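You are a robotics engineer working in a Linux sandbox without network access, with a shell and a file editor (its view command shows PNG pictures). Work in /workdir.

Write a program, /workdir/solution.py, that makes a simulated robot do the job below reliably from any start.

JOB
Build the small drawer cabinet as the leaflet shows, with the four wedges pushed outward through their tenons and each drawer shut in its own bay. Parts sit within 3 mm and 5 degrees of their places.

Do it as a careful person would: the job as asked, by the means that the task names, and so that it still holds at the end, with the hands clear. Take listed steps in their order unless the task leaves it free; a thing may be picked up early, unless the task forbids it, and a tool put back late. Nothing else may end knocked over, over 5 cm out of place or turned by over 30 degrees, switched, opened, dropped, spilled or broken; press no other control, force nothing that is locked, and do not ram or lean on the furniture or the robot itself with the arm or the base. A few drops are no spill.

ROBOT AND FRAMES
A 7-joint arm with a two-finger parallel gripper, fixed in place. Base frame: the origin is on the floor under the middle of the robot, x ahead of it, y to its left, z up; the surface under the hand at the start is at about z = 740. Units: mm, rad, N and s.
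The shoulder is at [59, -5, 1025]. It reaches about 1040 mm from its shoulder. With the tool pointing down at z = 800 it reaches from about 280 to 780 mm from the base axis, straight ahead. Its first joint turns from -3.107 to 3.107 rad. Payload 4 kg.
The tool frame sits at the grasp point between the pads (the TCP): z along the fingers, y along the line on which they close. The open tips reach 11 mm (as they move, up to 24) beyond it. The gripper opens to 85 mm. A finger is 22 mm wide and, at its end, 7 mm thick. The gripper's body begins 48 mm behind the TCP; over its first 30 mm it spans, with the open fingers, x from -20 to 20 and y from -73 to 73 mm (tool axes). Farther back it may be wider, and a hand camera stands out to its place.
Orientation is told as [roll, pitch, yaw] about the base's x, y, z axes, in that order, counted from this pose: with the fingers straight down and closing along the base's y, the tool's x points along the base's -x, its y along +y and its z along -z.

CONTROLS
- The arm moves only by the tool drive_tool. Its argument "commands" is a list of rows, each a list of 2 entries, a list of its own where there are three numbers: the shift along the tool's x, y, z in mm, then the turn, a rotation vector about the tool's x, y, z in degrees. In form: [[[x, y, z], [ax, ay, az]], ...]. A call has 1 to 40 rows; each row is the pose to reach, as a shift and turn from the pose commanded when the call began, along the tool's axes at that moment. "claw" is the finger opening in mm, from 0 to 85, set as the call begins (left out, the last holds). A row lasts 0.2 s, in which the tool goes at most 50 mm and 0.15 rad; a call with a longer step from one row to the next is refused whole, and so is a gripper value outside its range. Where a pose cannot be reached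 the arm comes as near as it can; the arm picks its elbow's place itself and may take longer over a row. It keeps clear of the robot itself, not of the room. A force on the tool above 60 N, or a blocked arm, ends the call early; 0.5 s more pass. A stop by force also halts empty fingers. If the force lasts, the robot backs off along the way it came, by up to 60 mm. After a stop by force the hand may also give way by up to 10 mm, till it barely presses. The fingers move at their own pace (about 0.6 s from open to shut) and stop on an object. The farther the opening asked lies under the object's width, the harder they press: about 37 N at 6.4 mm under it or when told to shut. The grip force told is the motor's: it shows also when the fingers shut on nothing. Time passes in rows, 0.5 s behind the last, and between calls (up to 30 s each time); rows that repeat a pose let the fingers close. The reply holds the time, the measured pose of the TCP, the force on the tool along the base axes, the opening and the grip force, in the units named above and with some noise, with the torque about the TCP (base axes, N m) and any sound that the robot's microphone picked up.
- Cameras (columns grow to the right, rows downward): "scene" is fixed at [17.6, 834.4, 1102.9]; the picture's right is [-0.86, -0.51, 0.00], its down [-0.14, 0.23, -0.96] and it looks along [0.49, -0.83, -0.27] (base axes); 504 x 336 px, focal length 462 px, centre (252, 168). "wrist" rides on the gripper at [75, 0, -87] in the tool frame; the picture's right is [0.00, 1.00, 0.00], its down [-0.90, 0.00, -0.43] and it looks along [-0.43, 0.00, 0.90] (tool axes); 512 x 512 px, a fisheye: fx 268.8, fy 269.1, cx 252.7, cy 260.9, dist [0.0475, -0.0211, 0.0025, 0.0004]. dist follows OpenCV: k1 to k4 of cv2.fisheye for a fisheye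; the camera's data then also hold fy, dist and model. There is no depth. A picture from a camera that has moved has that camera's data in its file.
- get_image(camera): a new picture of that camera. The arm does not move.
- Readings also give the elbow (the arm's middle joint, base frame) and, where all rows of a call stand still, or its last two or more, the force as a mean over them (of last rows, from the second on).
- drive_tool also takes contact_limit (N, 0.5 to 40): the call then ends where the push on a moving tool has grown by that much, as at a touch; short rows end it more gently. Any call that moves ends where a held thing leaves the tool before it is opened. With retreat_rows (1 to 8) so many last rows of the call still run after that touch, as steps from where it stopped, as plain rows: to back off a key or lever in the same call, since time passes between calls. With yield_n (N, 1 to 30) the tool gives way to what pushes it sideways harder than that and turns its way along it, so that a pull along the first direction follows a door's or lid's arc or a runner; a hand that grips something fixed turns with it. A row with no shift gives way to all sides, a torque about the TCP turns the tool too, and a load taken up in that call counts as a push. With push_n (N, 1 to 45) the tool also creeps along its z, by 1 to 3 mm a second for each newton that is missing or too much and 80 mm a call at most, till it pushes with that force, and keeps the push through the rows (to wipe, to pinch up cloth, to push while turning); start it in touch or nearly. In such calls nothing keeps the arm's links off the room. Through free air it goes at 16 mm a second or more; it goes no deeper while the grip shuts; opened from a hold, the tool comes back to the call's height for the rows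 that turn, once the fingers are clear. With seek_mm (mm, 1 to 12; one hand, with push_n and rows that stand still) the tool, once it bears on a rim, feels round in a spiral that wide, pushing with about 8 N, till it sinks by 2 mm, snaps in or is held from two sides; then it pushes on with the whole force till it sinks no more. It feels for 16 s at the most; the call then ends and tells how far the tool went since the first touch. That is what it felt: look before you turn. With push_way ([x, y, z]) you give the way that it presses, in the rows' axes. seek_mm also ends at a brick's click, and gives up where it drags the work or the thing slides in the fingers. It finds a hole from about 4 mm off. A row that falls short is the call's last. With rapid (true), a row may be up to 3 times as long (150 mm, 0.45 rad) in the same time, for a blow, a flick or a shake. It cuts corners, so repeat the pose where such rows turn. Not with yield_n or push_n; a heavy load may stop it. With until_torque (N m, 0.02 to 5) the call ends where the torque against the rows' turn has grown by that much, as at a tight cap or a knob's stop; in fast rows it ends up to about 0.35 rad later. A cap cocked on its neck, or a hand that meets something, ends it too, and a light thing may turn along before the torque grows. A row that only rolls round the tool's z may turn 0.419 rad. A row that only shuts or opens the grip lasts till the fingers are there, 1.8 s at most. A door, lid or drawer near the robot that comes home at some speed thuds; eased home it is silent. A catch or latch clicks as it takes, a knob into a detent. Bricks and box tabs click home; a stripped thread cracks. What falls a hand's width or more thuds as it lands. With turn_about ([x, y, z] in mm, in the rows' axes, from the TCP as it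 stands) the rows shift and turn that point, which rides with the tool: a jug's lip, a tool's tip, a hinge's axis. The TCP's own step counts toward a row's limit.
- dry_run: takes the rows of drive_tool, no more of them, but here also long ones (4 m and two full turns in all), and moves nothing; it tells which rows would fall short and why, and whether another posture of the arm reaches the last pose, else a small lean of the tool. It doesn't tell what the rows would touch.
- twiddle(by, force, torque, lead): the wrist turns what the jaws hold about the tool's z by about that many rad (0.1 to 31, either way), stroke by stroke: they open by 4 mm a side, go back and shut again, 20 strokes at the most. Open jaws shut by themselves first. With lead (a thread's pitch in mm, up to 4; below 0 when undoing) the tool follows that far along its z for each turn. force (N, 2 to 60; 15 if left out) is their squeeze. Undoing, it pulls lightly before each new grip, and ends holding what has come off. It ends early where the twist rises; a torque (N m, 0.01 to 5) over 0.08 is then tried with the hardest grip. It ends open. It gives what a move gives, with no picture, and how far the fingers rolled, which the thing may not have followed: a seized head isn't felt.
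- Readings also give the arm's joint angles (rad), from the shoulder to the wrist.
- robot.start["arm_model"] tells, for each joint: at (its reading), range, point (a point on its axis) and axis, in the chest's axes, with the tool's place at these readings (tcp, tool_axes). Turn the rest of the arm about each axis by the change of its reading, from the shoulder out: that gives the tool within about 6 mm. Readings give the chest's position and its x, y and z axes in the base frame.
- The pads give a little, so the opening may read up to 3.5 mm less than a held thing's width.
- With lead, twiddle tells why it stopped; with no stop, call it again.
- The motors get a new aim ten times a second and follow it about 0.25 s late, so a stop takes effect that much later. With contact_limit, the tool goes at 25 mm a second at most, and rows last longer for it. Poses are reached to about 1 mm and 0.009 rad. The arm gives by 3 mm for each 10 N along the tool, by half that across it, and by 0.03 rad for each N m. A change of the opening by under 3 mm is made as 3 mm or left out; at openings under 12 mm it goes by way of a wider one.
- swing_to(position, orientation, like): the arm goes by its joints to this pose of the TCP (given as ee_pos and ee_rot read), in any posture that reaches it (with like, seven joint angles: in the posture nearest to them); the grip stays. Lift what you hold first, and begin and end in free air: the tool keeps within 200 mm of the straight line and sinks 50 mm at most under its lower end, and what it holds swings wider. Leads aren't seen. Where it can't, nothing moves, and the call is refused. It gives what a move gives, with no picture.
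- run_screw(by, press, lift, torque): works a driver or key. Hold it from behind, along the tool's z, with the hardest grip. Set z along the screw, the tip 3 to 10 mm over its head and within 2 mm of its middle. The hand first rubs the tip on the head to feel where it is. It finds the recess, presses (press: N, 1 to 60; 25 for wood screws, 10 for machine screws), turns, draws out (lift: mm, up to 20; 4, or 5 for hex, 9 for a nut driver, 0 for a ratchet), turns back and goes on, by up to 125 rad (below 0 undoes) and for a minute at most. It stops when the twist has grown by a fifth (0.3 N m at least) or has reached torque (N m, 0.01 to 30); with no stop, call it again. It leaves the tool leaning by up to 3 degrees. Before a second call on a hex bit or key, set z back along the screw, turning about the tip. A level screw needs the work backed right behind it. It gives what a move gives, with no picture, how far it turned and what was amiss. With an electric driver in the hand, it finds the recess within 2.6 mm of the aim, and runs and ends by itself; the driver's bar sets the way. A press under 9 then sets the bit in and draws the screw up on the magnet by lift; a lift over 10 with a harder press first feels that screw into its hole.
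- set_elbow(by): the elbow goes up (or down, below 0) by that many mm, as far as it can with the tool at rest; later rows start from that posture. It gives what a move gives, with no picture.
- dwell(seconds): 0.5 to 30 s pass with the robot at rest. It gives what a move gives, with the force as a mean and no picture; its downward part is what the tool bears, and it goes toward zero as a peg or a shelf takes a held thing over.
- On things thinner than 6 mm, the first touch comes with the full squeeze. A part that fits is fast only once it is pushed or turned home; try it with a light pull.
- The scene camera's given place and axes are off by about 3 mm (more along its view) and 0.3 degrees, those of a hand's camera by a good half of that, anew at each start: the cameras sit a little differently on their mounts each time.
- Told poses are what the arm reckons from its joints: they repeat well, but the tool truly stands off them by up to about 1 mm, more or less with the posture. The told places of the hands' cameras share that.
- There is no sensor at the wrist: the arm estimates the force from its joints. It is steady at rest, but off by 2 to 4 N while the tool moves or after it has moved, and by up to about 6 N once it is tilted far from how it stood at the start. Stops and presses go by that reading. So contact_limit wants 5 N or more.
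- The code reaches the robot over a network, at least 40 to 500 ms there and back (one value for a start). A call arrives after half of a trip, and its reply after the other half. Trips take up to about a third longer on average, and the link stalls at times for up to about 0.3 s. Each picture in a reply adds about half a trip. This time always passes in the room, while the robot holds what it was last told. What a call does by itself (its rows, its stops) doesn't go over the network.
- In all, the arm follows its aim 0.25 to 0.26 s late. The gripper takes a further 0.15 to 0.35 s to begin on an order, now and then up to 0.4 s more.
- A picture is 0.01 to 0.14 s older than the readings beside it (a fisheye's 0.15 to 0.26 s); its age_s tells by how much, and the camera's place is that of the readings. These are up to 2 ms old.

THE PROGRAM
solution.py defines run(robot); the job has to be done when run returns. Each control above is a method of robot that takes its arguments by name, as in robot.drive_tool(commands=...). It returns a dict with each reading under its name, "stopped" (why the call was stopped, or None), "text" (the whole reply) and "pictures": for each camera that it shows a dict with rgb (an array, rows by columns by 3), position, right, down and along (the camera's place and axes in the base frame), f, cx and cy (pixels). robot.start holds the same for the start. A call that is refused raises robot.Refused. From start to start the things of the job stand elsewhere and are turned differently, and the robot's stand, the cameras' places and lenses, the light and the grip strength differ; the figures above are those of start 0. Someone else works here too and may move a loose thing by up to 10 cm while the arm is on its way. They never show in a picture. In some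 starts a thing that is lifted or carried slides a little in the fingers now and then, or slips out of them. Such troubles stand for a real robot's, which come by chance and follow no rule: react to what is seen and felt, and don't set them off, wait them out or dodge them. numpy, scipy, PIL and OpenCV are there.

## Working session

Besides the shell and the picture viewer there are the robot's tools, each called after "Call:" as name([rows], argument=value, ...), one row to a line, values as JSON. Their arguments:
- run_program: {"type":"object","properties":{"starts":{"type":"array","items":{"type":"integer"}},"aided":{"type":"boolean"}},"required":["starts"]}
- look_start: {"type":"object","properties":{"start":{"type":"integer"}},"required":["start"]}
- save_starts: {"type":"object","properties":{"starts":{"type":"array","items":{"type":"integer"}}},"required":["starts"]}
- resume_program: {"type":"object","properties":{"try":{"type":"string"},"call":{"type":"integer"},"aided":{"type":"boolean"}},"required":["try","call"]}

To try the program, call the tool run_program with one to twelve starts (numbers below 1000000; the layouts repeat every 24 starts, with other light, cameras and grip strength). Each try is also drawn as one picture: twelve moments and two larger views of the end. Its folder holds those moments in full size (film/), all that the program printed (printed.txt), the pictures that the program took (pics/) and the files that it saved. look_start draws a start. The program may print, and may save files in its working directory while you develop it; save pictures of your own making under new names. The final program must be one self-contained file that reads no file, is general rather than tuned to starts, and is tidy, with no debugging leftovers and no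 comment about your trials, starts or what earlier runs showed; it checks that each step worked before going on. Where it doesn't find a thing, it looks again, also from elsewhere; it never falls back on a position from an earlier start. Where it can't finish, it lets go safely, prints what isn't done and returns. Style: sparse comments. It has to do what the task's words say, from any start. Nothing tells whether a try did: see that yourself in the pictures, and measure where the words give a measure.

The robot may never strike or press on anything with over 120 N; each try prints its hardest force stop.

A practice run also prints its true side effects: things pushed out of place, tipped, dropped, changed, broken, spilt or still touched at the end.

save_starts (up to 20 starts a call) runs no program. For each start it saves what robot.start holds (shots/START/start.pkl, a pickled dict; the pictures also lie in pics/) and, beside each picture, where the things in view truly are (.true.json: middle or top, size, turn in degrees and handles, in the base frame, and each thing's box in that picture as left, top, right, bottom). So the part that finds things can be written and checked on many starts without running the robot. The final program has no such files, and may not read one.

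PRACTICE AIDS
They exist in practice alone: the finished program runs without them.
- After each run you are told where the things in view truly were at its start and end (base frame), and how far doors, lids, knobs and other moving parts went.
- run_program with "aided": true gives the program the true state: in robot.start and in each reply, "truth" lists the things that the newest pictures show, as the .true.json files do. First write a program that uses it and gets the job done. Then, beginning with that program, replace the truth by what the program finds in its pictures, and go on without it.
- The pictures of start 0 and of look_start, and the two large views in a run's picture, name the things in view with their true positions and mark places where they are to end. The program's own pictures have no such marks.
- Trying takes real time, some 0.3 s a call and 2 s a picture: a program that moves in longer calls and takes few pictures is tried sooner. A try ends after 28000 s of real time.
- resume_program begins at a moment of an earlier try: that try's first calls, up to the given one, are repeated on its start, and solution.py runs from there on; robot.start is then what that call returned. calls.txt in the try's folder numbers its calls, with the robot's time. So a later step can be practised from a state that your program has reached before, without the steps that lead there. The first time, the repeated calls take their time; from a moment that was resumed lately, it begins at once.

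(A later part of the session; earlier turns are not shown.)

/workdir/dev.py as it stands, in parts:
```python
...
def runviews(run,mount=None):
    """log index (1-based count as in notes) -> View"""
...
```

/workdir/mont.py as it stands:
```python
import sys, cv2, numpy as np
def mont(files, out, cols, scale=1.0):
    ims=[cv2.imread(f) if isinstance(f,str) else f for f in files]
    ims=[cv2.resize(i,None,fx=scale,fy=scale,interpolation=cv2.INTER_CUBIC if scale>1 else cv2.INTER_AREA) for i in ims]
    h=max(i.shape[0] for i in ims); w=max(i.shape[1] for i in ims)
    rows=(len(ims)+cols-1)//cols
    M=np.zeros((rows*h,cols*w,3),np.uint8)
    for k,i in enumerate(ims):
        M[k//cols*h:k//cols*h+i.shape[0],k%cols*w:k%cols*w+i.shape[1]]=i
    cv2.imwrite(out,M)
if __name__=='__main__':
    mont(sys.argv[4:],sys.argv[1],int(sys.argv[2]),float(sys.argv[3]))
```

```bash
cd /workdir && cat src/g_job.py; cat debug.py; cat mk.sh rs.sh nt.sh build.py
```

```text
# ---------------------------------------------------------------- the job

class Builder(Worker):
    def __init__(self, robot):
        super().__init__(robot)
        self.done, self.placed = 0, None

    def solids_for(self, thing, seat, site):
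        stage = Thing('plinth', site, STAGES[seat.index])
        return self.layout.solids(thing, self.layout.cabinet, extra=stage.boxes())

    def fetch(self, thing, seat, site):
        """Lays a thing where it is in no one's way and can be taken to its seat."""
        self.inspect(thing)
        T, grip = self.layout.spot(thing, seat, site)
        if grip is None:
            raise Trouble(f'there is no way to bring the {thing.kind} nearer')
        note('fetch', thing.kind, pose(inv(self.layout.room) @ thing.T), pose(inv(self.layout.room) @ T), tool_state(grip.T))  # dbg
        self.take(thing, grip)
        self.set_down(T)

    def seat_for(self, thing):
        return [seat for seat in SEATS if seat.kind == thing.kind][-1]

    def place_plinth(self):
        layout, plinth = self.layout, self.layout.cabinet
        if layout.site_price(plinth.T) < 14:
            return
        _, site, grip = layout.site()
        if grip is None:
            raise Trouble('there is no good place for the plinth')
        note('site', pose(inv(layout.room) @ site))  # dbg
        for thing in layout.crowd(moved_balls(site, plinth.shape.balls()), 9, plinth):
            self.fetch(thing, self.seat_for(thing), site)
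        self.inspect(plinth)
        self.take(plinth, grip)
        self.set_down(site)
        self.inspect(plinth)

    def lay_out(self):
        """Fetches the loose parts that the cabinet would hem in later."""
        layout, site = self.layout, self.layout.cabinet.T
        for thing in [t for t in layout.things if not t.racked and t is not layout.cabinet]:
            seat = self.seat_for(thing)
            solids = self.solids_for(thing, seat, site)
            later = min(grip.cost + layout.pick_price(thing.T, grip, solids) for grip in GRIPS[thing.kind])
            now = min(grip.cost + layout.pick_price(thing.T, grip, layout.solids(thing)) for grip in GRIPS[thing.kind])
            if later == np.inf and now < np.inf:
                self.fetch(thing, seat, site)

    def choose(self, seat):
        """The thing for a seat, looked at from near by, and the grip and turn to put it in with."""
        layout, site = self.layout, self.layout.cabinet.T
        for other in layout.crowd(layout.way_in(site, seat), 6, layout.cabinet):
            if other.kind != seat.kind or seat.kind not in DRAWERS:
                self.fetch(other, self.seat_for(other), site)
        queue = layout.queue(seat.kind, site)
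        thing = next((t for t in queue if layout.cheapest(t.T, site, seat, layout.solids(t)) < np.inf), queue[0])
        for _ in range(3):
            self.inspect(thing)
            site = layout.cabinet.T
            plans = layout.plans(thing.T, site, seat, layout.solids(thing))
            if plans:
                return (thing, *plans[0][1:])
            others = [t for t in layout.things if not t.racked and t not in (thing, layout.cabinet)]
            blocker = next((t for t in others if layout.cheapest(None if not thing.racked else thing.T, site, seat, layout.solids(thing, t)) < np.inf), None)
            if thing.racked or layout.cheapest(None, site, seat, layout.solids(thing)) == np.inf:
                if blocker is None:
                    break
                self.fetch(blocker, self.seat_for(blocker), site)
            else:
                self.fetch(thing, seat, site)
        raise Trouble(f'the {seat.name} is out of reach')

    def see_cabinet(self, view):
        """The cabinet's pose by a close picture. Only a clear shift changes where it is held to be."""
        cabinet = self.layout.cabinet
        cover = self.layout.cover(cabinet)
        fit = Fit([view], cabinet.shape, cabinet.T, spread(0.9, 0.9, 0.3, 0, 0, 0.25), cover, (0, 0, 0), False)
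        wide = Fit([view], cabinet.shape, cabinet.T, spread(13, 13, 0.3, 0, 0, 4), cover, (0, 0, 0))
        note('cabinet', round(fit.score, 2), round(wide.score, 2), fit.count, pose(inv(cabinet.T) @ fit.T)[[0, 1, 2, 5]], pose(inv(cabinet.T) @ wide.T)[[0, 1, 5]], versus(cabinet, fit.T))  # dbg
        if fit.count < 60:
            return cabinet.T
        if wide.score > fit.score + 0.1:
            fit, cabinet.T = wide, level(wide.T, cabinet.T)
        if fit.score < 0.3:
            raise Trouble('the cabinet is not where it was')
        return fit.T

    def overlook(self, thing, earlier=()):
        """Measures the cabinet from the front and above, looking at one of its parts."""
        cabinet = self.layout.cabinet
        view = self.watch(thing, 250, earlier, side=cabinet.T[:3, :3] @ (0, -0.6, 0.8))
        cover = self.layout.cover(cabinet)
        fit = Fit([view], cabinet.shape, cabinet.T, spread(10, 10, 0, 0, 0, 3), cover, (0, 0, 0))
        note('overlook', round(fit.score, 2), fit.count, pose(inv(cabinet.T) @ fit.T)[[0, 1, 5]], versus(cabinet, fit.T))  # dbg
        if fit.score < 0.4:
            starts = [cabinet.T @ frame((x, y, 0), yaw) for x, y, yaw in grid(*[span(-100, 100, 40)] * 2, (-14, 0, 14))]
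            fit = max((Fit([view], cabinet.shape, T, spread(22, 22, 0, 0, 0, 8), cover, (0, 0, 0)) for T in starts),
                      key=lambda fit: fit.score * (fit.count > 100))
            if fit.score < 0.4:
                raise Trouble('the cabinet is not where it was')
        cabinet.T = fit.T
        return view

    def measure(self):
        """Looks at the held part and the cabinet, and returns the cabinet's pose."""
        view = self.arm.look()
        self.see_held(view)
        if self.held.kind in ENDS and self.has_slid(view):
            note('SLID')  # dbg
            raise Trouble(f'the {self.held.kind} has slid in the fingers')
        return self.see_cabinet(view)

    def tool_for(self, site, T, turn):
        return site @ T @ frame(yaw=turn) @ inv(self.hold)

    def square_wedge(self, seat, site):
        """Lays the held wedge on the top and grips it afresh, so that it lies flat."""
        arm = self.arm
        low = self.tool_for(site, shifted(seat.T, seat.ready), 0)
        arm.move(shifted(low, 12 * Z), 12)
        arm.drive(line(arm.aim, low, 3) + [low], contact_limit=7.0)
        T = arm.tool @ self.hold
        arm.claw(release_opening(self.grip))
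        T = level(T, site @ seat.T)
        arm.drive([T @ self.grip.T] * 2)
        arm.claw(0)
        self.hold = self.gripped = shifted(inv(self.grip.T), (inv(arm.tool) @ T @ self.grip.T)[:3, 3] * (1, 0, 1))

    def push(self, seat, turn, site, poses, step, limit):
        """Takes the held part through poses in the plinth's frame. Returns how far it stays short of the last."""
        arm = self.arm
        lean = apply(arm.tool, self.hold[:3, 3]) - apply(shifted(arm.aim, (arm.tool - arm.aim)[:3, 3]), self.hold[:3, 3])
        stops = [arm.aim] + [shifted(self.tool_for(site, T, turn), -lean) for T in poses]
        rows = [T for A, B in zip(stops, stops[1:]) for T in line(A, B, step)]
        through = arm.drive(rows + rows[-1:], contact_limit=limit)
        site = self.measure()
        missing = (poses[-1] - inv(site) @ self.held.T)[:3, 3]
        note('pushed', through, 'F', arm.force, 'missing', missing, 'lean', lean, versus(self.held))  # dbg
        return site, missing @ seat.way

    def put_in(self, seat, turn):
        arm, entry = self.arm, entry_poses(seat)
        wait, free = shifted(seat.T, seat.wait), shifted(seat.T, seat.free + 1.2 * seat.way)
        site = self.layout.cabinet.T
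        self.go(self.tool_for(site, wait, turn), [self.tool_for(site, T, turn) for T in (entry[0], free)])
        site = self.measure()
        if seat.kind == 'wedge':
            self.square_wedge(seat, site)
        across = np.cross(seat.way, X if seat.kind != 'wedge' else Y)
        try:
            for a, b in ((0, 0), (0, 0), (1, 1), (-1, -1), (1, -1), (-1, 1)):
                poses = [shifted(T, 0.9 * (a * across + b * np.cross(across, seat.way))) for T in entry]
                arm.move(self.tool_for(site, poses[0], turn), 14)
                site, short = self.measure(), 0.0
                arm.move(self.tool_for(site, poses[0], turn), 8)
                note('ready', seat.name, pose(inv(self.tool_for(site, poses[0], turn)) @ arm.tool), 'F', arm.force)  # dbg
                if poses[1:]:
                    site, short = self.push(seat, turn, site, poses[1:], 2.0, 9.0)
                if short < 3:
                    site, short = self.push(seat, turn, site, [free], 4.5 if poses[1:] else 2.0, 12.0)
                    if short < (9 if seat.kind == 'back' else 3):
                        return
                self.draw_out(seat, site)
            raise Trouble(f'the {seat.name} does not go in')
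        except Trouble:
            self.draw_out(seat, site)
            arm.move(shifted(arm.aim, site[:3, :3] @ (seat.wait - seat.ready)), 14)
            raise

    def draw_out(self, seat, site):
        depth = ((inv(site) @ self.arm.tool @ self.hold)[:3, 3] - seat.T[:3, 3] - seat.ready) @ seat.way
        self.arm.move(shifted(self.arm.aim, -site[:3, :3] @ seat.way * max(depth, 0)), 6)

    def shut(self, drawer, seat):
        layout, arm = self.layout, self.arm
        site = layout.cabinet.T
        out = min(0.0, (inv(site) @ drawer.T)[1, 3] - seat.T[1, 3])
        for grip in layout.pushers(site, seat, layout.solids(drawer)):
            start, end = (site @ seat.T @ shifted(grip.T, Y * y) for y in (out - 24, 0.8))
            if self.reach(start, [end], grip.width):
                note('shut', tool_state(grip.T), grip.width, out)  # dbg
                arm.drive(line(arm.aim, end, 4) + [end], contact_limit=14.0)
                arm.move(shifted(end, -35 * site[:3, 1]), 12)
                drawer.T = site @ seat.T
                return
        raise Trouble(f'the {seat.name} cannot be pushed shut')

    def out_by(self, thing, seat):
        """Looks at a part that was put in, and tells how far it is from its seat."""
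        view = self.overlook(thing)
        site, cover = self.layout.cabinet.T, self.layout.cover(thing)
        home = site @ seat.T
        along = np.abs(seat.way @ seat.T[:3, :3])
        fit = Fit([view], thing.shape, home, spread(1, 1, 1, 0.7, 0.7, 0.7), cover, coarse=False)
        loose = Fit([view], thing.shape, shifted(home, -5 * site[:3, :3] @ seat.way), spread(*(1.5 + 7 * along), 4, 4, 1), cover)
        note('seated', seat.name, round(fit.score, 2), round(loose.score, 2), fit.count, pose(inv(home) @ fit.T), pose(inv(home) @ loose.T), versus(thing, home))  # dbg
        return 0.0

    def build(self, seat):
        layout = self.layout
        if not self.placed:
            thing, grip, turn = self.choose(seat)
            note('==', seat.name, tool_state(grip.T), grip.opening, turn)  # dbg
            self.take(thing, grip)
            self.put_in(seat, turn)
            self.placed = thing
            way = (0, -40, 30) if seat.kind in DRAWERS else (0, -14, 44) if seat.kind == 'shelf' else Z * max(grip.away[2], 45)
            self.let_go(layout.cabinet.T[:3, :3] @ way)
        if seat.kind in DRAWERS:
            self.shut(self.placed, seat)
        self.out_by(self.placed, seat)
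        layout.things.remove(self.placed)
        self.placed, self.done = None, self.done + 1
        layout.cabinet.shape = STAGES[self.done]

    def recover(self):
        """Gets the hand empty and clear after a step that failed."""
        arm, thing, layout = self.arm, self.held, self.layout
        if self.gripping():
            T = self.origin
            if thing.kind == 'divider':
                T = layout.stand(thing, self.grip)
                thing.racked = False
            self.set_down(T)
        elif thing:
            raise Failure(f'the {thing.kind} has fallen')
        if layout.cabinet:
            self.overlook(layout.cabinet)

    def insist(self, step, *args):
        for left in range(4, -1, -1):
            try:
                return step(*args)
            except (Trouble, self.arm.robot.Refused) as trouble:
                note('TROUBLE', trouble, traceback.format_exc().splitlines()[-4].strip())  # dbg
                if not left:
                    raise
                self.recover()

    def work(self):
        if resumed(self): return self.assemble()  # dbg
        self.survey()
        self.insist(self.place_plinth)
        self.insist(self.lay_out)
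        self.assemble()

    def assemble(self):
        while self.done < len(SEATS):
            if checkpoint(self): break  # dbg
            self.insist(self.build, SEATS[self.done])


def run(robot):
    builder = Builder(robot)
    builder.work()


# ---------------------------------------------------------------- debugging
import pickle, time, traceback
np.set_printoptions(precision=2, suppress=True, linewidth=200)
REC = None
def pose(T): return np.r_[T[:3, 3], np.degrees(Rotation.from_matrix(T[:3, :3]).as_euler('xyz'))]
def note(*a):
    if REC is not None:
        s = '[%d %.0f] ' % (len(REC.log), max([d.get('clock', 0) for _, _, d in REC.log[-6:]])) + ' '.join(str(x) for x in a)
        REC.notes.append(s)
        if REC.echo: print(s)
class Recorder:
    def __init__(s, robot, echo=False):
        s.robot, s.start, s.Refused, s.log, s.notes, s.echo = robot, robot.start, robot.Refused, [], [], echo
        s.keep('start', {}, robot.start)
    def keep(s, name, kw, d):
        e = dict(d); e['pictures'] = {c: {k: v for k, v in p.items() if k != 'rgb'} for c, p in (d.get('pictures') or {}).items()}
        s.log.append((name, kw, e))
    def __getattr__(s, name):
        def call(**kw):
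            try: d = getattr(s.robot, name)(**kw)
            except s.Refused as e:
                s.log.append((name, kw, {'refused': str(e)})); note('REFUSED', e); raise
            s.keep(name, kw, d); return d
        return call
    def truth(s):
        return [d['truth'] for _, _, d in s.log if 'truth' in d]
plain_run = run
def run(robot):
    global REC
    REC = Recorder(robot)
    if STATE is not None: REC.start = dict(STATE['start'], pictures={'wrist': STATE['wrist']})
    t = time.time(); c = time.process_time()
    try: plain_run(REC)
    except Exception: note(traceback.format_exc()); print(traceback.format_exc()[-150:])
    finally:
        note('wall %.0f cpu %.0f' % (time.time() - t, time.process_time() - c))
        pickle.dump(REC.log, open('log.pkl', 'wb')); open('notes.txt', 'w').write('\n'.join(REC.notes) + '\n')
LIMIT = 99
NAMES = {'plinth': ('cabinet plinth', 12), 'left side': ('left cabinet side', 86.5), 'right side': ('right cabinet side', 86.5), 'back': ('white back panel', 75.5), 'divider': ('brown divider', 24.5),
         'shelf': ('lipped shelf', 11.5), 'top': ('crested top board', 29), 'wedge': ('dark wedge', 8), **{d: (d, 20) for d in DRAWERS}}
def versus(thing, T=None):
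    if REC is None or not REC.truth(): return ''
    T = thing.T if T is None else T; name, z = NAMES[thing.kind]; c = apply(T, (0, -8 if thing.kind in DRAWERS else 0, z))
    ts = [t for t in REC.truth()[-1] if t['name'] == name]
    if not ts: return ''
    t = min(ts, key=lambda t: np.linalg.norm(c - t['centre']))
    if np.linalg.norm(c - t['centre']) > 30: return 'true?'
    return 'err %s %.0f tilt %s' % (np.round(c - t['centre'], 1), np.degrees(wrap(np.radians(yaw_of(T) + 90 * (thing.kind == 'wedge') - t['yaw']))), t['tilt'])
STATE = None
def checkpoint(b):
    L = b.layout
    plain = {k: v for k, v in vars(b).items() if k not in ('arm', 'chain', 'layout', 'finder', 'held', 'hold', 'grip', 'origin', 'gripped', 'ends', 'placed')}
    state = dict(wrist={k: v for k, v in REC.start['pictures']['wrist'].items() if k != 'rgb'}, start={k: v for k, v in REC.start.items() if k not in ('pictures', 'truth')} if STATE is None else STATE['start'], aim=b.arm.aim, mount=b.arm.mount, hand_eye=b.arm.hand_eye, finder=vars(b.finder),
                 room=L.room, walls=L.walls, furniture=L.furniture, things=[(t is L.cabinet, {k: v for k, v in vars(t).items() if k != 'shape'}) for t in L.things], plain=plain,
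                 q=b.arm.q, gap=b.arm.gap, tool=b.arm.tool)
    calls = sum('refused' not in d for _, _, d in REC.log) - 1
    pickle.dump(state, open('state_%02d.pkl' % b.done, 'wb')); note('CHECKPOINT', b.done, 'calls', calls)
    return b.done >= LIMIT
def restore(b, s):
    b.arm.aim, b.arm.hand_eye, b.arm.q, b.arm.gap, b.arm.tool = s['aim'], s['hand_eye'], s['q'], s['gap'], s['tool']; b.arm.mount[:] = s['mount']
    b.finder = Finder.__new__(Finder); vars(b.finder).update(s['finder']); vars(b).update(s['plain'])
    L = b.layout; L.room, L.walls, L.furniture, L.things = s['room'], s['walls'], s['furniture'], []
    for is_cabinet, d in s['things']:
        t = Thing(d['kind'], d['T']); vars(t).update(d); L.things.append(t)
        if is_cabinet: L.cabinet, t.shape = t, STAGES[b.done]
def resumed(b):
    if STATE is None: return False
    restore(b, STATE); return True
#!/bin/bash
cd /workdir && python3 build.py dbg && sed -i "s/^LIMIT = 99/LIMIT = ${1:-99}/" solution.py
#!/bin/bash
# rs.sh run stage [limit]: build a solution that resumes from a saved state
cd /workdir && ./mk.sh ${3:-99} && python3 - <<P
import base64
open('solution.py','a').write("import base64\nSTATE = pickle.loads(base64.b64decode(%r))\n" % base64.b64encode(open('runs/$1/state_%02d.pkl' % $2,'rb').read()))
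P
grep "CHECKPOINT $2 " runs/$1/notes.txt
#!/bin/bash
# nt.sh run from to
awk -v a=${2:-0} -v b=${3:-9999} '{n=substr($1,2)+0} /^\[/{on=(n>=a&&n<=b)} on' /workdir/runs/$1/notes.txt | sed -E 's/ +/ /g; s/\[ /[/g; s/ \]/]/g; s/stopped in row ([0-9]+): the force on the tool changed by as much as was asked; the commanded pose now lies on the row.s line, as far along as the tool got/touch row \1/; s/([0-9])\. /\1 /g; s/ tilt / t/g' | grep -v '^ *~\|^ *File\|^ *\^' | cut -c1-${W:-220}
import sys,glob,re
mode=sys.argv[1]; extra=sys.argv[2:]
s=''.join(open(f).read() for f in sorted(glob.glob('/workdir/src/*.py')))
for f in extra: s+=open(f).read()
if mode=='final': s=''.join(l for l in s.splitlines(True) if not l.rstrip().endswith('# dbg'))
else: s+=open('/workdir/debug.py').read()
compile(s,'solution.py','exec'); open('/workdir/solution.py','w').write(s); print(len(s.splitlines()),'lines')
```

```bash
cd /workdir && ls runs | tail -30; ls runs/018_start1 | head -40; cat dev.py; cat tmp/cal.py; cat ev.py
```

```text
012_start29
012_start30
012_start31
012_start32
012_start33
012_start34
012_start35
013_start1
013_start6
014_start1
014_start6
015_start1
015_start2
015_start5
015_start6
016_start1
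016_start2
016_start5
016_start6
017_start1
017_start10
017_start11
017_start5
017_start8
017_start9
018_start0
018_start1
018_start3
018_start5
018_start9
calls.txt
film
film.png
log.pkl
notes.txt
pics
printed.txt
solution.py
state_00.pkl
state_01.pkl
state_02.pkl
state_03.pkl
state_04.pkl
state_05.pkl
state_06.pkl
state_07.pkl
state_08.pkl
state_09.pkl
state_10.pkl
state_11.pkl
state_12.pkl
state_13.pkl
state_14.pkl
state_15.pkl
state_16.pkl
import glob, json, os, pickle, sys, time
src=''.join(open(f).read() for f in sorted(glob.glob('/workdir/src/*.py')))
exec(compile(src,'src','exec'),globals())
np.set_printoptions(precision=2,suppress=True,linewidth=170)
from mont import mont
from lib0 import loadpic
CAM=frame((75,0,-87),rot=np.array([[0,1,0],[-0.9015,0,-0.4328],[-0.4328,0,0.9015]]).T)
def oldview(f,gap,mount):
    p=loadpic(f); ax=np.array([p[k] for k in('right','down','along')]).T
    return View(p,CAM,gap,mount)
def draw(v,items,scale=2,crop=None,others=(),gain=1.0):
    rgb=255*(v.rgb/255)**(1/gain)
    im=cv2.resize(np.clip(rgb,0,255).astype(np.uint8)[:,:,::-1],None,fx=scale,fy=scale,interpolation=cv2.INTER_CUBIC).copy()
    cs,_=cv2.findContours(v.open,cv2.RETR_LIST,cv2.CHAIN_APPROX_NONE)
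    cv2.drawContours(im,[c*scale for c in cs],-1,(255,0,0),1)
    alluv=[]
    for shape,T in items:
        e=Edges(v,shape,T,list(others),4)
        if not e.count: continue
        o,w=e.match(1.0); alluv.append(e.uv)
        for uv,ww in zip(e.uv,w):
            cv2.circle(im,tuple(((uv+0.5)*scale-0.5).round().astype(int).tolist()),1,(0,255,0) if ww>0.4 else (0,0,255),-1)
    if crop and alluv:
        u=np.vstack(alluv); c=(u.min(0)+u.max(0))/2; c=np.clip(c,crop/2,512-crop/2); x0,y0=((c-crop/2)*scale).astype(int)
        im=im[y0:y0+crop*scale,x0:x0+crop*scale]
    return im
def pose(T): return np.r_[T[:3,3],np.degrees(Rotation.from_matrix(T[:3,:3]).as_euler('xyz'))]
def orth(view,o,u,v,ur,vr,S=6,tick=10,gain=1.0):
    o,u,v=[np.array(a,float) for a in (o,u,v)]
    U,V=np.meshgrid(np.arange(ur[0]*S,ur[1]*S)/S,np.arange(vr[0]*S,vr[1]*S)/S)
    uv=view.project(o+U[...,None]*u+V[...,None]*v).astype(np.float32)
    im=cv2.remap(view.rgb[:,:,::-1],uv[...,0],uv[...,1],cv2.INTER_CUBIC)
    im=np.clip(255*(np.clip(im,0,255)/255.)**(1/gain),0,255).astype(np.uint8).copy()
    for a in range(int(np.ceil(ur[0]/tick))*tick,int(ur[1]),tick):
        x=int((a-ur[0])*S); cv2.putText(im,str(a),(x-10,12),0,0.4,(255,255,0),1)
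        for b in range(int(np.ceil(vr[0]/tick))*tick,int(vr[1]),tick):
            y=int((b-vr[0])*S); cv2.drawMarker(im,(x,y),(255,0,255),0,5,1)
    for b in range(int(np.ceil(vr[0]/tick))*tick,int(vr[1]),tick):
        cv2.putText(im,str(b),(0,int((b-vr[0])*S)+4),0,0.4,(255,255,0),1)
    return im
KIND={'cabinet plinth':('plinth',0),'left cabinet side':('left side',24),'right cabinet side':('right side',24),'white back panel':('back',6),'brown divider':('divider',10),'lipped shelf':('shelf',0),'crested top board':('top',0),'dark wedge':('wedge',0),'blue drawer':('blue drawer',0),'red drawer':('red drawer',0),'yellow drawer':('yellow drawer',0)}
def truth_pose(t):
    kind,z=KIND[t['name']]; T=frame(t['centre'][:2]+[TABLE+z],t['yaw']-(90 if kind=='wedge' else 0))
    if kind in DRAWERS: T=T@frame((0,8,0))
    return kind,T
def truths(lists):
    out=[]
    for l in lists:
        for t in l:
            if t['name'] not in KIND: continue
            k,T=truth_pose(t)
            if not any(k==k2 and apart(T,T2)[0]<8 for k2,T2 in out): out.append((k,T))
    return out
def survey(run):
    L=pickle.load(open(f'runs/{run}/log.pkl','rb')); fs=sorted(glob.glob(f'runs/{run}/pics/*_wrist.png'))[1:]
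    mount=np.eye(4); return [View(loadpic(f),HAND_EYE,0,mount) for f in fs], truths([d['truth'] for _,_,d in L if 'truth' in d]), L
def shape_of(k): return SHAPES[k]
def note(*a): print(*a)
def versus(*a): return ''
def runviews(run,mount=None):
    """log index (1-based count as in notes) -> View"""
    L=pickle.load(open(f'runs/{run}/log.pkl','rb')); fs=sorted(glob.glob(f'runs/{run}/pics/*_wrist.png'))
    mount=np.eye(4) if mount is None else mount; gap=85; out={}; metas=[(f,json.load(open(f[:-4]+'.json'))) for f in fs]
    for i,(n,kw,d) in enumerate(L):
        gap=d.get('finger_gap',gap)
        if n=='get_image' and 'wrist' in d.get('pictures',{}):
            p=d['pictures']['wrist']; k=min(range(len(metas)),key=lambda k:np.abs(np.array(metas[k][1]['position'])-p['position']).sum()+abs(int(os.path.basename(metas[k][0])[:3])-i)*1e-3)
            q=dict(p); q['rgb']=cv2.imread(metas[k][0])[:,:,::-1]; v=View(q,HAND_EYE,gap,mount); v.truth=d.get('truth'); v.file=metas[k][0]; out[i+1]=v
    return out,L
def mount_of(run):
    import re
    for l in open(f'runs/{run}/notes.txt'):
        if ' calibrated ' in l and 'first' not in l:
            v=np.array(re.findall(r'\[([^\]]*)\]',l)[1].split(),float); M=frame(v[:3],rot=Rotation.from_euler('xyz',v[3:],degrees=True).as_matrix())
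    return M
def P(*v): return frame(v[:3],rot=Rotation.from_euler('xyz',v[3:],degrees=True).as_matrix())
def save(name,ims,cols=2):
    h=max(i.shape[0] for i in ims); w=max(i.shape[1] for i in ims)
    ims=[cv2.copyMakeBorder(i,0,h-i.shape[0],0,w-i.shape[1],0) for i in ims]+[np.zeros((h,w,3),np.uint8)]*(-len(ims)%cols)
    cv2.imwrite(name,np.vstack([np.hstack(ims[k:k+cols]) for k in range(0,len(ims),cols)]))
def offline(run,stage):
    """A Builder restored from a checkpoint, without a robot."""
    s=pickle.load(open(f'runs/{run}/state_{stage:02d}.pkl','rb'))
    class R: start=dict(s['start'],pictures={'wrist':s['wrist']})
    b=Builder(R); d=open('/workdir/debug.py').read(); g=dict(globals()); exec(d[d.index('def restore'):d.index('def resumed')],g); g['restore'](b,s); return b
from dev import *
import dev; dev.note=lambda *a:None
from scipy.optimize import least_squares
def rel(run):
    V,L=runviews(run,mount_of(run)); b=offline(run,0); c=b.layout.cabinet; out=[]
    first=min(int(l[1:].split()[0]) for l in open(f'runs/{run}/notes.txt') if ' gripped ' in l)
    for i,v in V.items():
        if i>first or np.linalg.norm(v.eye-c.centre)>480: continue
        f=Fit([v],c.shape,c.T,spread(8,8,8,2,2,2),b.layout.cover(c))
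        f=Fit([v],c.shape,f.T,spread(8,8,8,2,2,2),b.layout.cover(c),coarse=False)
        if f.score>0.7 and f.count>150: out.append((i,v.told,inv(v.camera)@f.T,f))
    return out,c.T
for run in sys.argv[1:]:
    R,T0=rel(run); print(run)
    for i,told,C,f in R: print(i,round(f.score,2),f.count,'d%.0f'%np.linalg.norm(C[:3,3]),tool_state(told@inv(HAND_EYE))[3:].round(1),'no mount',pose(inv(T0)@told@C),f.doubt[:3].round(2),np.degrees(f.doubt[3:]).round(2))
    def res(p):
        M=nudged(np.eye(4),p[:6]); T=frame((*(T0[:2,3]+p[6:8]),740+p[9]),yaw_of(T0)+p[8]); r=[]
        for i,told,C,f in R:
            d=pose(inv(T)@told@M@C); r+=list(d[:3]/0.6)+list(d[3:]/0.12)
        return np.r_[r,p[:3]/2,np.degrees(p[3:6])/0.18,p[9]/0.3]
    s=least_squares(res,np.zeros(10)); p=s.x; print('mount',p[:3],np.degrees(p[3:6]),'z',p[9]); print((s.fun[:-7].reshape(-1,6)*[.6,.6,.6,.12,.12,.12]).round(2))
"""Events in aided runs: things moved from afar, and slides in the fingers."""
from dev import *
for run in sys.argv[1:]:
    run=os.path.basename(run); L=pickle.load(open(f'runs/{run}/log.pkl','rb')); known=[]; tool=None; held=None; carries=0; out=[]
    for i,(n,kw,d) in enumerate(L):
        if 'ee_pos' in d: last,tool=tool,frame(d['ee_pos'],rot=Rotation.from_euler('xyz',d['ee_rot']).as_matrix()@READ_ZERO)
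        ts=[t for t in d.get('truth',[]) if t['name'] in KIND]
        if 'ee_pos' not in d: continue
        if 'left the tool' in str(d.get('stopped')): out.append(f"OUT {held and held[0]} call {i+1} carry {carries} z {tool[2,3]:.0f}"); held=None
        if kw.get('claw')==0 and len(kw['commands'])==1 and d['finger_gap']>2:
            t=min(ts,key=lambda t:np.linalg.norm(t['centre']-tool[:3,3])); held=[t['name'],apply(inv(tool),t['centre']),t['tilt'],i]; carries+=1
        elif 'claw' in kw and held: held=None
        elif held:
            c=[t for t in ts if t['name']==held[0]]
            if c:
                t=min(c,key=lambda t:np.linalg.norm(apply(inv(tool),t['centre'])-held[1])); p=apply(inv(tool),t['centre'])
                if np.linalg.norm(p-held[1])>2.2 and np.linalg.norm(p-held[1])<40 or (t['tilt']-held[2])>1.5:
                    out.append(f"slide {held[0]} call {i+1} carry {carries} +{i-held[3]} {'touch' if 'contact_limit' in kw else ''} {np.round(p-held[1],1)} tilt {held[2]}>{t['tilt']}"); held[1],held[2]=p,t['tilt']
    print(run,carries,'carries',*out,sep='\n   ' if out else ' ')
```

View /workdir/runs/018_start1/film.png

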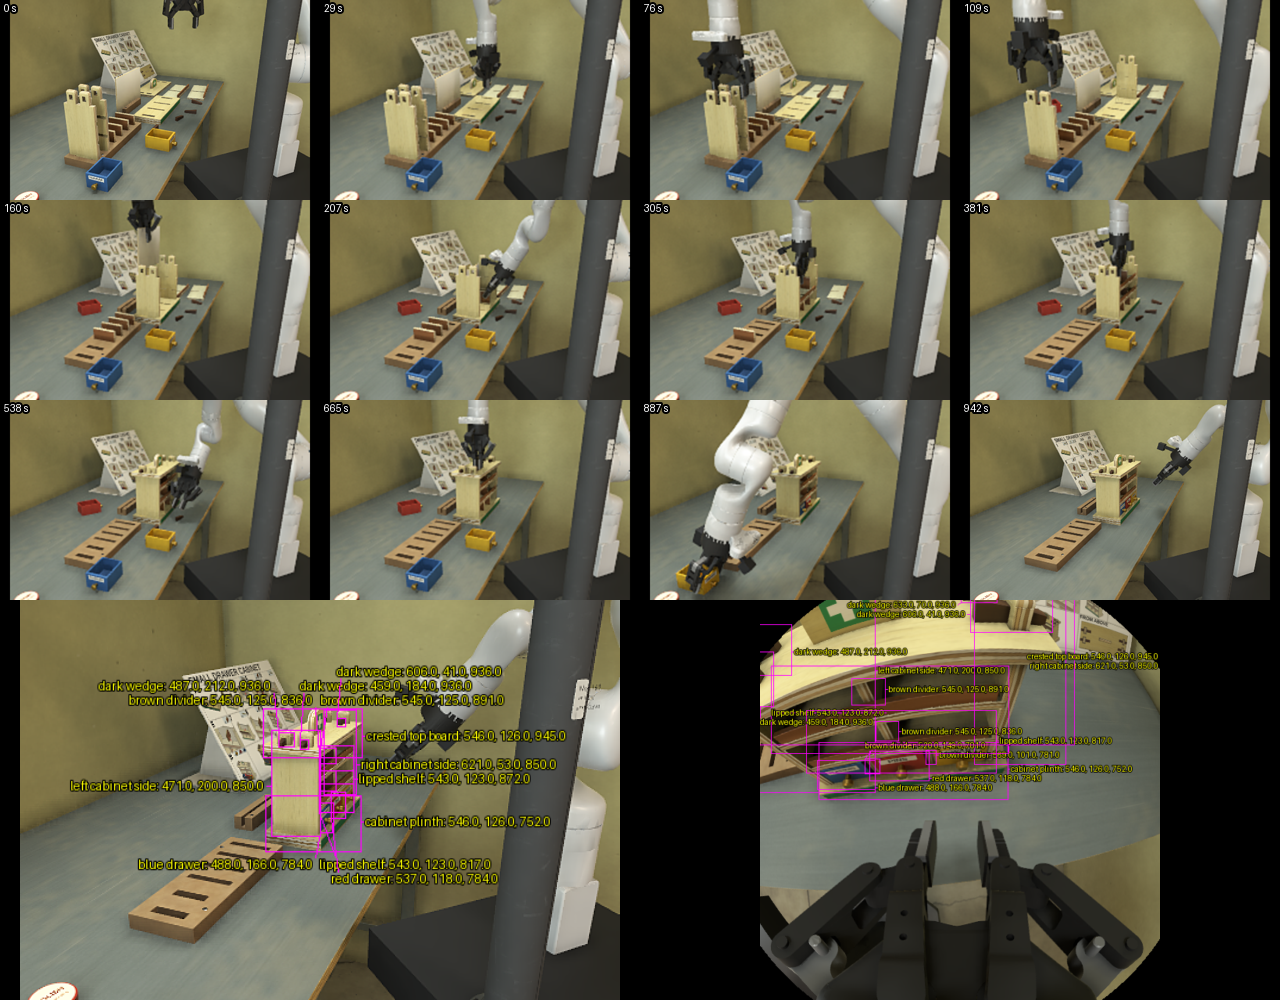

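```bash
cd /workdir && W=200 ./nt.sh 018_start1 0 135 | head -120
```

```text
[7 14] find kit [(0.55, 0.65, 2215), (0.53, 0.09, 724), (0.52, 0.14, 818), (0.52, 0.15, 280), (0.49, 0.07, 877), (0.45, 0.08, 1009), (0.44, 0.1, 1170), (0.44, 0.25, 2110)]
[15 25] find plinth [(0.94, 0.85, 951), (0.87, 0.62, 1000), (0.53, 0.45, 971)]
[24 49] find plinth [(0.91, 0.94, 336), (0.64, 0.41, 270)]
[27 57] stop touch row 8 off 10.3 0.2 [-1.3 0 1.7] [0.08 0.78 -0.28 1.64 0.29 0.76 -0.24]
[28 58] felt 763.865971410449 763.865971410449 [-1.6 -0.1 3.4]
[29 60] calibrated first 0.93 [0.41 1.08 -2.3 -0.01 -0.08 -0.01] [546.67 125.39 738.55 0 0 -44.68] 739.865971410449
[29 60] calibrated 0.93 [0.49 1.81 -3.42 0 -0.11 0.02] [546.64 125.29 739.86 0 0 -44.73]
[29 60] find top [(0.93, 0.9, 801), (0.53, 0.27, 795), (0.51, 0.2, 694)]
[29 60] find shelf [(0.89, 0.77, 821), (0.88, 0.72, 764), (0.47, 0.41, 814), (0.47, 0.37, 764)]
[29 60] find blue drawer [(0.88, 0.68, 296)]
[29 60] find red drawer [(0.9, 0.7, 684)]
[29 60] find yellow drawer [(0.81, 0.53, 192), (0.33, 0.28, 468)]
[29 60] find wedge [(0.96, 0.75, 168), (0.94, 0.68, 144), (0.92, 0.61, 84), (0.9, 0.29, 84), (0.89, 0.66, 252), (0.84, 0.23, 72)]
[29 60] left side [-117 0 24 0 0 0.] err [1.2 1.9 0.4] -0 t0
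[29 60] right side [-67 0 24 0 0 0.] err [1.3 1.3 0.4] -0 t0
[29 60] back [295 73 6 0 0 0.] err [-0.4 0 -0.6] -0 t0
[29 60] divider [-15 0 10 0 0 0.] err [0.9 1.3 -0.6] -0 t0
[29 60] divider [29 0 10 0 0 0.] err [0.8 1 -0.6] -0 t0
[29 60] divider [73 0 10 0 0 0.] err [0.7 0.7 -0.6] -0 t0
[29 60] divider [117 0 10 0 0 0.] err [-0.4 1.4 -0.6] -0 t0
[29 60] plinth [314 -48.27 0 0 0 0.64] err [0.6 -0.7 -0.1] -1 t0
[29 60] top [585.67 85.36 0 0 0 0.04] err [-0.4 -1.2 -0.1] -0 t0
[29 60] shelf [606.72 -144.87 0 0 0 5.35] err [-1.5 -0.9 0.4] -0 t0
[29 60] shelf [574.93 -40.35 0 0 0 -0.04] err [-0.4 -0.8 0.4] -0 t0
[29 60] blue drawer [-161.72 -91.61 0 0 0 -89.] err [-0.1 3 -0.1] -0 t0
[29 60] red drawer [207.58 211.73 0 0 0 53.82] 
[29 60] yellow drawer [54.09 -152.18 0 0 0 -0.02] 
[29 60] wedge [268.91 -151.79 0 0 0 -104.64] err [-1.7 1.6 -0.1] -0 t0
[29 60] wedge [343.01 -174.97 0 0 0 5.09] err [-2.2 1.6 -0.1] 2 t0
[29 60] wedge [457.74 -172.15 0 0 0 169.75] err [-0.5 2 -0.1] -1 t0
[29 60] wedge [139.17 -100.85 0 0 0 -104.84] err [-1.6 0.8 -0.1] 175 t0
[29 60] CHECKPOINT 0 calls 28
[31 69] follow right side 0.62 65 [0.07 -0.9 -0 0.13 0.08 -0.24] err [0.7 0.4 0.4] -1 t0
[31 69] follow blue drawer 0.76 215 [0.69 -0.39 0 0 0 0.19] err [-0.9 2.7 -0.1] -0 t0
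[31 69] == right side [0 0 172.43 3.14 0.] 80 0
[33 73] follow right side 0.67 268 [0.27 -0.1 0.05 -0.05 0.25 0.18] err [1.1 -0 0.4] -0 t0
[33 73] follow blue drawer 0.83 218 [-0.16 1.18 0 0 0 -0.33] err [0.1 2.1 -0.1] -1 t0
[35 77] gripped right side gap 66.0 off [-0.39 -0.06 0.74 0.08 0.19 -0.11] F [-1.6 -0.2 0.9]
[38 85] held right side 0.75 0.76 301 [1.94 0.04 0.81 0.07 -0.44 0.02] [1.94 0.03 0.93 0.07 -0.46 0.02] err [-0 -0.7 -0.] -1 t0 nominal err [-0.9 0.3 -0.8] -1 t0
[38 85] cabinet 0.94 0.94 275 [0.6 0.07 -0.03 -0.06] [0.65 0.06 -0.08] err [1.1 -1.1 -0.2] -1 t0
[40 87] held right side 0.75 0.75 301 [1.92 0.02 0.84 0.07 -0.43 0.02] [1.94 0.02 0.95 0.07 -0.46 0.02] err [0.8 -0.7 1.3] -1 t0 nominal err [-0.1 0.2 0.5] -1 t0
[40 87] cabinet 0.91 0.91 253 [0.02 0.3 -0.13 -0.02] [0.02 0.31 -0.03] err [0.9 -0.5 -0.3] -1 t0
[41 88] ready right side [-0.26 0.47 -0.21 0.05 -0.03 0.03] F [-0.5 -0.4 -0.8]
[43 91] held right side 0.76 0.76 293 [2.2 0 0.8 0.06 -0.54 0.02] [2.22 0 0.93 0.06 -0.57 0.02] err [0.3 -0.6 0.] -1 t0 nominal err [-0.6 0.5 -0.7] -1 t0
[43 91] cabinet 0.88 0.88 233 [-0.22 0.34 -0.07 0.] [-0.24 0.35 0.] err [0.7 -0.3 -0.2] -1 t0
[43 91] pushed True F [-1.1 -0.3 3.1] missing [0.41 -0.4 -1.95] lean [-0.03 -0.17 0.] err [0.3 -0.6 0.] -1 t0
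[47 100] overlook 0.89 295 [-0.74 -1.04 0.06] err [-0.6 -0.9 -0.1] -1 t0
[47 100] seated right side 0.49 0.48 385 [-0.45 0.46 0.23 -0.11 0.25 0.31] [-0.5 0.42 1.32 0.09 0.25 0.29] err [-1 -1.7 0.4] -1 t0
[47 100] CHECKPOINT 1 calls 46
[49 104] follow left side 0.56 46 [0.42 -1.26 0.01 0.29 0.24 0.06] err [0.6 0.2 0.4] -0 t0
[49 104] follow blue drawer 0.77 218 [0.46 0.1 0 0 0 0.15] err [-0.2 1.7 -0.1] -0 t0
[49 104] == left side [0 0 172.43 0 0.] 80 0
[51 109] follow left side 0.74 300 [-0.04 0.12 0.05 -0.18 -0.33 0.03] err [0.5 0.8 0.4] -0 t0
[53 114] gripped left side gap 66.0 off [0.39 0.19 0.05 0.18 -0.26 -0.11] F [-1.8 0.1 -0.1]
[56 120] held left side 0.77 0.77 304 [1 1.04 1.21 0.29 -0.16 -0.09] [1.04 1.01 1.5 0.28 -0.12 -0.09] err [0.2 -0.2 0.5] -1 t0 nominal err [-0.8 -0.1 -0.7] -1 t0
[56 120] cabinet 0.86 0.86 304 [0.81 1.42 0.06 0.01] [0.87 1.48 0.] err [1 -0.5 -0.1] -1 t0
[58 122] held left side 0.76 0.76 303 [1.03 1 1.28 0.27 -0.16 -0.1] [1.06 0.96 1.59 0.26 -0.11 -0.1] err [-0 0.5 0.1] -1 t0 nominal err [-1 0.7 -1.1] -1 t0
[58 122] cabinet 0.88 0.89 267 [0.37 0.97 0.01 -0.03] [0.39 1.01 -0.05] err [0.3 -0.5 -0.1] -1 t0
[59 124] ready left side [0.13 -0.09 0.17 0.15 0.16 0.01] F [-0.8 0.3 0.3]
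[61 126] held left side 0.79 0.8 296 [1.28 1.05 1.24 0.3 -0.26 -0.1] [1.33 1.01 1.53 0.29 -0.23 -0.1] err [0.7 -0.1 0.7] -1 t0 nominal err [-0.3 0.1 -0.5] -1 t0
[61 126] cabinet 0.86 0.86 245 [0.46 1.35 0.01 -0.04] [0.5 1.4 -0.06] err [0.7 -0.3 -0.1] -1 t0
[61 126] pushed True F [-1.5 -0.8 4.7] missing [0.1 -0.22 -1.55] lean [0.66 -0.02 0.] err [0.7 -0.1 0.7] -1 t0
[65 136] overlook 0.77 602 [-1.31 -1.5 0.15] err [-2.6 -1.1 -0.1] -1 t0
[65 136] seated left side 0.5 0.53 394 [0.47 0.61 0.42 -0.14 0.11 -0.15] [0.58 -0.17 0.33 -0.41 0.2 -0.41] err [-2.5 -1.4 0.4] -1 t0
[65 136] CHECKPOINT 2 calls 64
[67 141] follow back 0.59 170 [1.14 0.32 0.01 0.49 0.01 -0.04] err [0.2 -1.1 -0.6] -0 t0
[67 141] follow red drawer 0.84 207 [-0.19 -1.23 0 0 0 -0.45] 
[67 141] == back [-29.26 0 121.46 3.14 -0.26] 22 0
[69 146] follow back 0.84 50 [0.41 -0.16 0 -0.31 0.01 0.1] err [0.6 -1.2 -0.6] -0 t0
[69 146] follow red drawer 0.75 218 [0.44 0.24 0 0 0 0.] 
[69 146] follow wedge 0.54 84 [-2.44 1.57 0 0 0 -7.81] err [1.3 0.6 -0.1] 167 t0
[71 152] gripped back gap 6.0 off [0.33 0.07 -0.56 0.08 -0.03 0.02] F [-1.5 0.7 0.1]
[75 157] held back 0.73 0.72 88 [0.21 0.07 0 0.12 0 -0.13] [0 0.07 0 0.12 0 -0.13] err [0.4 -0.8 -0.9] 0 t0 nominal err [0.3 -0.6 -0.9] 0 t0
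[75 157] end 0 0.0 17.5 17.5 0.5 0.25 0.5 0.25
[75 157] end 1 0.0 3.4 3.4 10.5 0.24 10.5 0.23
[75 157] cabinet 0.68 0.7 522 [1.94 2.33 -0.02 -0.24] [2.01 2.44 -0.28] err [0.4 -0.8 -0.2] -1 t0
[77 159] held back 0.67 0.64 88 [0.26 -0.04 0 0.07 0 -0.14] [0 -0.04 0 0.07 0 -0.14] err [0 -0.7 -1.4] -0 t2 nominal err [-0.1 -0.4 -1.4] -0 t2
[77 159] end 0 -0.5 18.6 18.6 0.5 0.25 -6.5 0.23
[77 159] end 1 0.0 3.4 3.4 10.5 0.23 10.5 0.24
[77 159] cabinet 0.75 0.76 383 [2.26 2.1 -0.02 -0.22] [2.4 2.17 -0.29] err [0.5 -1.2 -0.2] -1 t0
[78 160] ready back [0.59 0.26 -0 0.04 -0.01 -0.3] F [-0.8 -0.6 -1.8]
[80 164] held back 0.66 0.63 80 [0.44 -0.08 0 0.06 0 -0.16] [0 -0.09 0 0.06 0 -0.16] err [0.8 -1.1 -0.9] -1 t0 nominal err [0.6 -0.7 -0.9] -0 t0
[80 164] end 1 0.0 3.2 3.2 10.5 0.24 10.5 0.21
[80 164] cabinet 0.71 0.72 455 [2.02 2.56 0.02 -0.24] [2.1 2.65 -0.27] err [0.6 -0.7 -0.1] -1 t0
[80 164] pushed True F [-0.5 -0.9 -1.] missing [0.11 -0.62 0.28] lean [-0.05 -0.08 0.] err [0.8 -1.1 -0.9] -1 t0
[82 172] held back 0.62 0.62 24 [-0 -0.06 -0 0 0 -0.1] [0 -0.06 -0 0 0 -0.1] err [0.5 -0.3 -1.] -1 t0 nominal err [0.5 -0.2 -1.] -0 t0
[82 172] cabinet 0.13 0.68 228 [1.16 0.43 -0.13 0.29] [1.99 2.06 -0.31] err [-1.5 -1.6 -0.3] -0 t0
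[82 172] pushed True F [0.1 -1 2.5] missing [0.92 -1.21 -0.22] lean [0.14 0.21 -0.01] err [0.5 -0.3 -1.] -1 t0
[86 180] overlook 0.64 867 [-1.76 -1.36 -0.06] err [-2 -0.7 -0.1] -1 t0
[86 180] seated back 0.63 0.68 130 [-0.22 0.64 0.12 0.14 0.14 0.02] [-1.27 -0.75 3.18 -1.18 0.19 0.14] err [-1.8 -1.5 -0.6] -1 t0
[86 180] CHECKPOINT 3 calls 85
[88 185] follow divider 0.81 56 [0.99 -0.65 -0.03 0.06 0.06 -0.03] err [-0.2 0.2 -0.7] -0 t0
[88 185] == bottom divider [-0 -24.98 44.53 1.57 0.58] 22 0
[90 190] follow divider 0.85 56 [-0.46 -0.69 -0.04 0.02 -0.03 0.07] err [-1 0 -0.7] -0 t0
[90 190] follow red drawer 0.69 252 [-1.54 -0.24 0 0 0 0.34] 
[92 194] gripped divider gap 8.8 off [0.12 -0.04 -0.41 0.12 -0.08 -0.07] F [-0.6 -1.3 1.]
[96 204] held divider 0.29 0.29 56 [-0.22 0.07 -0 0 -0 0.02] [-0.21 0.17 -0 0 -0 0.02] err [-1.8 -1.2 -1.2] -1 t0 nominal err [-1.7 -1.4 -1.2] -1 t0
[96 204] end 1 0.5 14.2 14.2 14.0 0.23 -3.0 0.22
[96 204] end 3 2.5 13.8 14.1 -2.0 0.2 0.5 0.25
[96 204] cabinet 0.66 0.67 322 [0.75 0.97 0.2 0.28] [0.77 0.99 0.31] err [-0.7 -0.6 0.1] -1 t0
[98 206] held divider 0.34 0.34 52 [-0.19 0.25 0 0 -0 0.03] [-0.2 0.31 0 0 -0 0.03] err [-1.3 -1.4 -1.7] -1 t0 nominal err [-1.3 -1.7 -1.7] -1 t0
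[98 206] end 1 2.0 13.4 15.1 -3.0 0.22 -1.0 0.25
[98 206] cabinet 0.61 0.61 272 [1.16 0.59 0.39 0.2] [1.2 0.61 0.24] err [-0.7 -1.1 0.3] -1 t0
[99 207] ready bottom divider [0.37 -0.4 0.35 -0.1 -0.11 -0.02] F [-0.9 0.1 -0.8]
[101 209] held divider 0.36 0.36 56 [-0.16 0.15 0 0 -0 0.03] [-0.16 0.16 0 0 -0 0.03] err [-1.5 -0.8 -1.6] -1 t0 nominal err [-1.5 -1.1 -1.6] -1 t0
[101 209] end 1 0.0 25.5 25.5 -1.0 0.25 12.5 0.26
[101 209] cabinet 0.63 0.63 249 [0.84 0.6 0.14 0.24] [0.89 0.62 0.28] err [-0.9 -0.9 0.] -1 t0
[101 209] pushed True F [-1.1 -0.1 -0.7] missing [0.28 0.2 -0.11] lean [0.01 -0.13 -0.05] err [-1.5 -0.8 -1.6] -1 t0
[105 216] overlook 0.58 970 [0.18 0.24 -0.04] err [-1.7 -0.7 -0.1] -1 t0
[105 216] seated bottom divider 0.77 0.77 84 [-0.68 0.1 0.01 -0.03 0.01 -0.16] [-0.92 0.18 1.05 0.44 0.23 -0.14] err [-2 -0.8 0.4] -1 t0
[105 216] CHECKPOINT 4 calls 104
[107 222] follow divider 0.79 56 [0.92 -0.99 -0.05 0.1 0.06 0.1] err [0.6 -0.7 -0.7] -0 t0
[107 222] follow wedge 0.55 84 [1.03 0.35 0 0 0 2.81] err [0.5 -0.1 -0.1] 170 t0
[107 222] == bottom divider [-0 -24.98 44.53 1.57 0.58] 22 0
[109 225] follow divider 0.77 56 [-0.29 -0.6 -0.04 -0 -0.02 -0.13] err [-0 -0.9 -0.7] -0 t0
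[109 225] follow red drawer 0.71 218 [0.1 -0 0 0 0 -0.28] 
[111 229] gripped divider gap 8.8 off [-0.22 -0.18 -0.06 0.17 0.2 -0.07] F [-0.5 0.3 0.2]
[115 238] held divider 0.32 0.31 56 [-0.16 -0.17 0 0 -0 0.01] [-0.17 -0.16 0 0 -0 0.01] err [-1.1 -0.8 -0.9] -0 t0 nominal err [-0.9 -0.8 -0.9] -0 t0
[115 238] end 1 1.0 12.4 12.4 -4.0 0.25 -3.0 0.19
[115 238] end 3 0.0 15.8 15.8 1.0 0.23 1.0 0.25
```

```bash
cd /workdir && ls runs/018_start1/film runs/018_start1/pics | head -30; cat > tmp/z.py <<'E'
from dev import *
V,L=runviews('018_start1'); v=V[max(V)]
im=cv2.resize(np.clip(255*(v.rgb/255)**0.7,0,255).astype(np.uint8)[40:330,40:420,::-1],None,fx=2.5,fy=2.5,interpolation=cv2.INTER_CUBIC); cv2.imwrite('tmp/z.png',im)
E
./r tmp/z.py
```

```text
runs/018_start1/film:
00_0s.png
01_29s.png
02_76s.png
03_109s.png
04_160s.png
05_207s.png
06_305s.png
07_381s.png
08_538s.png
09_665s.png
10_887s.png
11_942s.png

runs/018_start1/pics:
000_scene.json
000_scene.png
000_wrist.json
000_wrist.png
005_wrist.json
005_wrist.png
007_wrist.json
007_wrist.png
010_wrist.json
010_wrist.png
012_wrist.json
012_wrist.png
015_wrist.json
015_wrist.png
017_wrist.json
```

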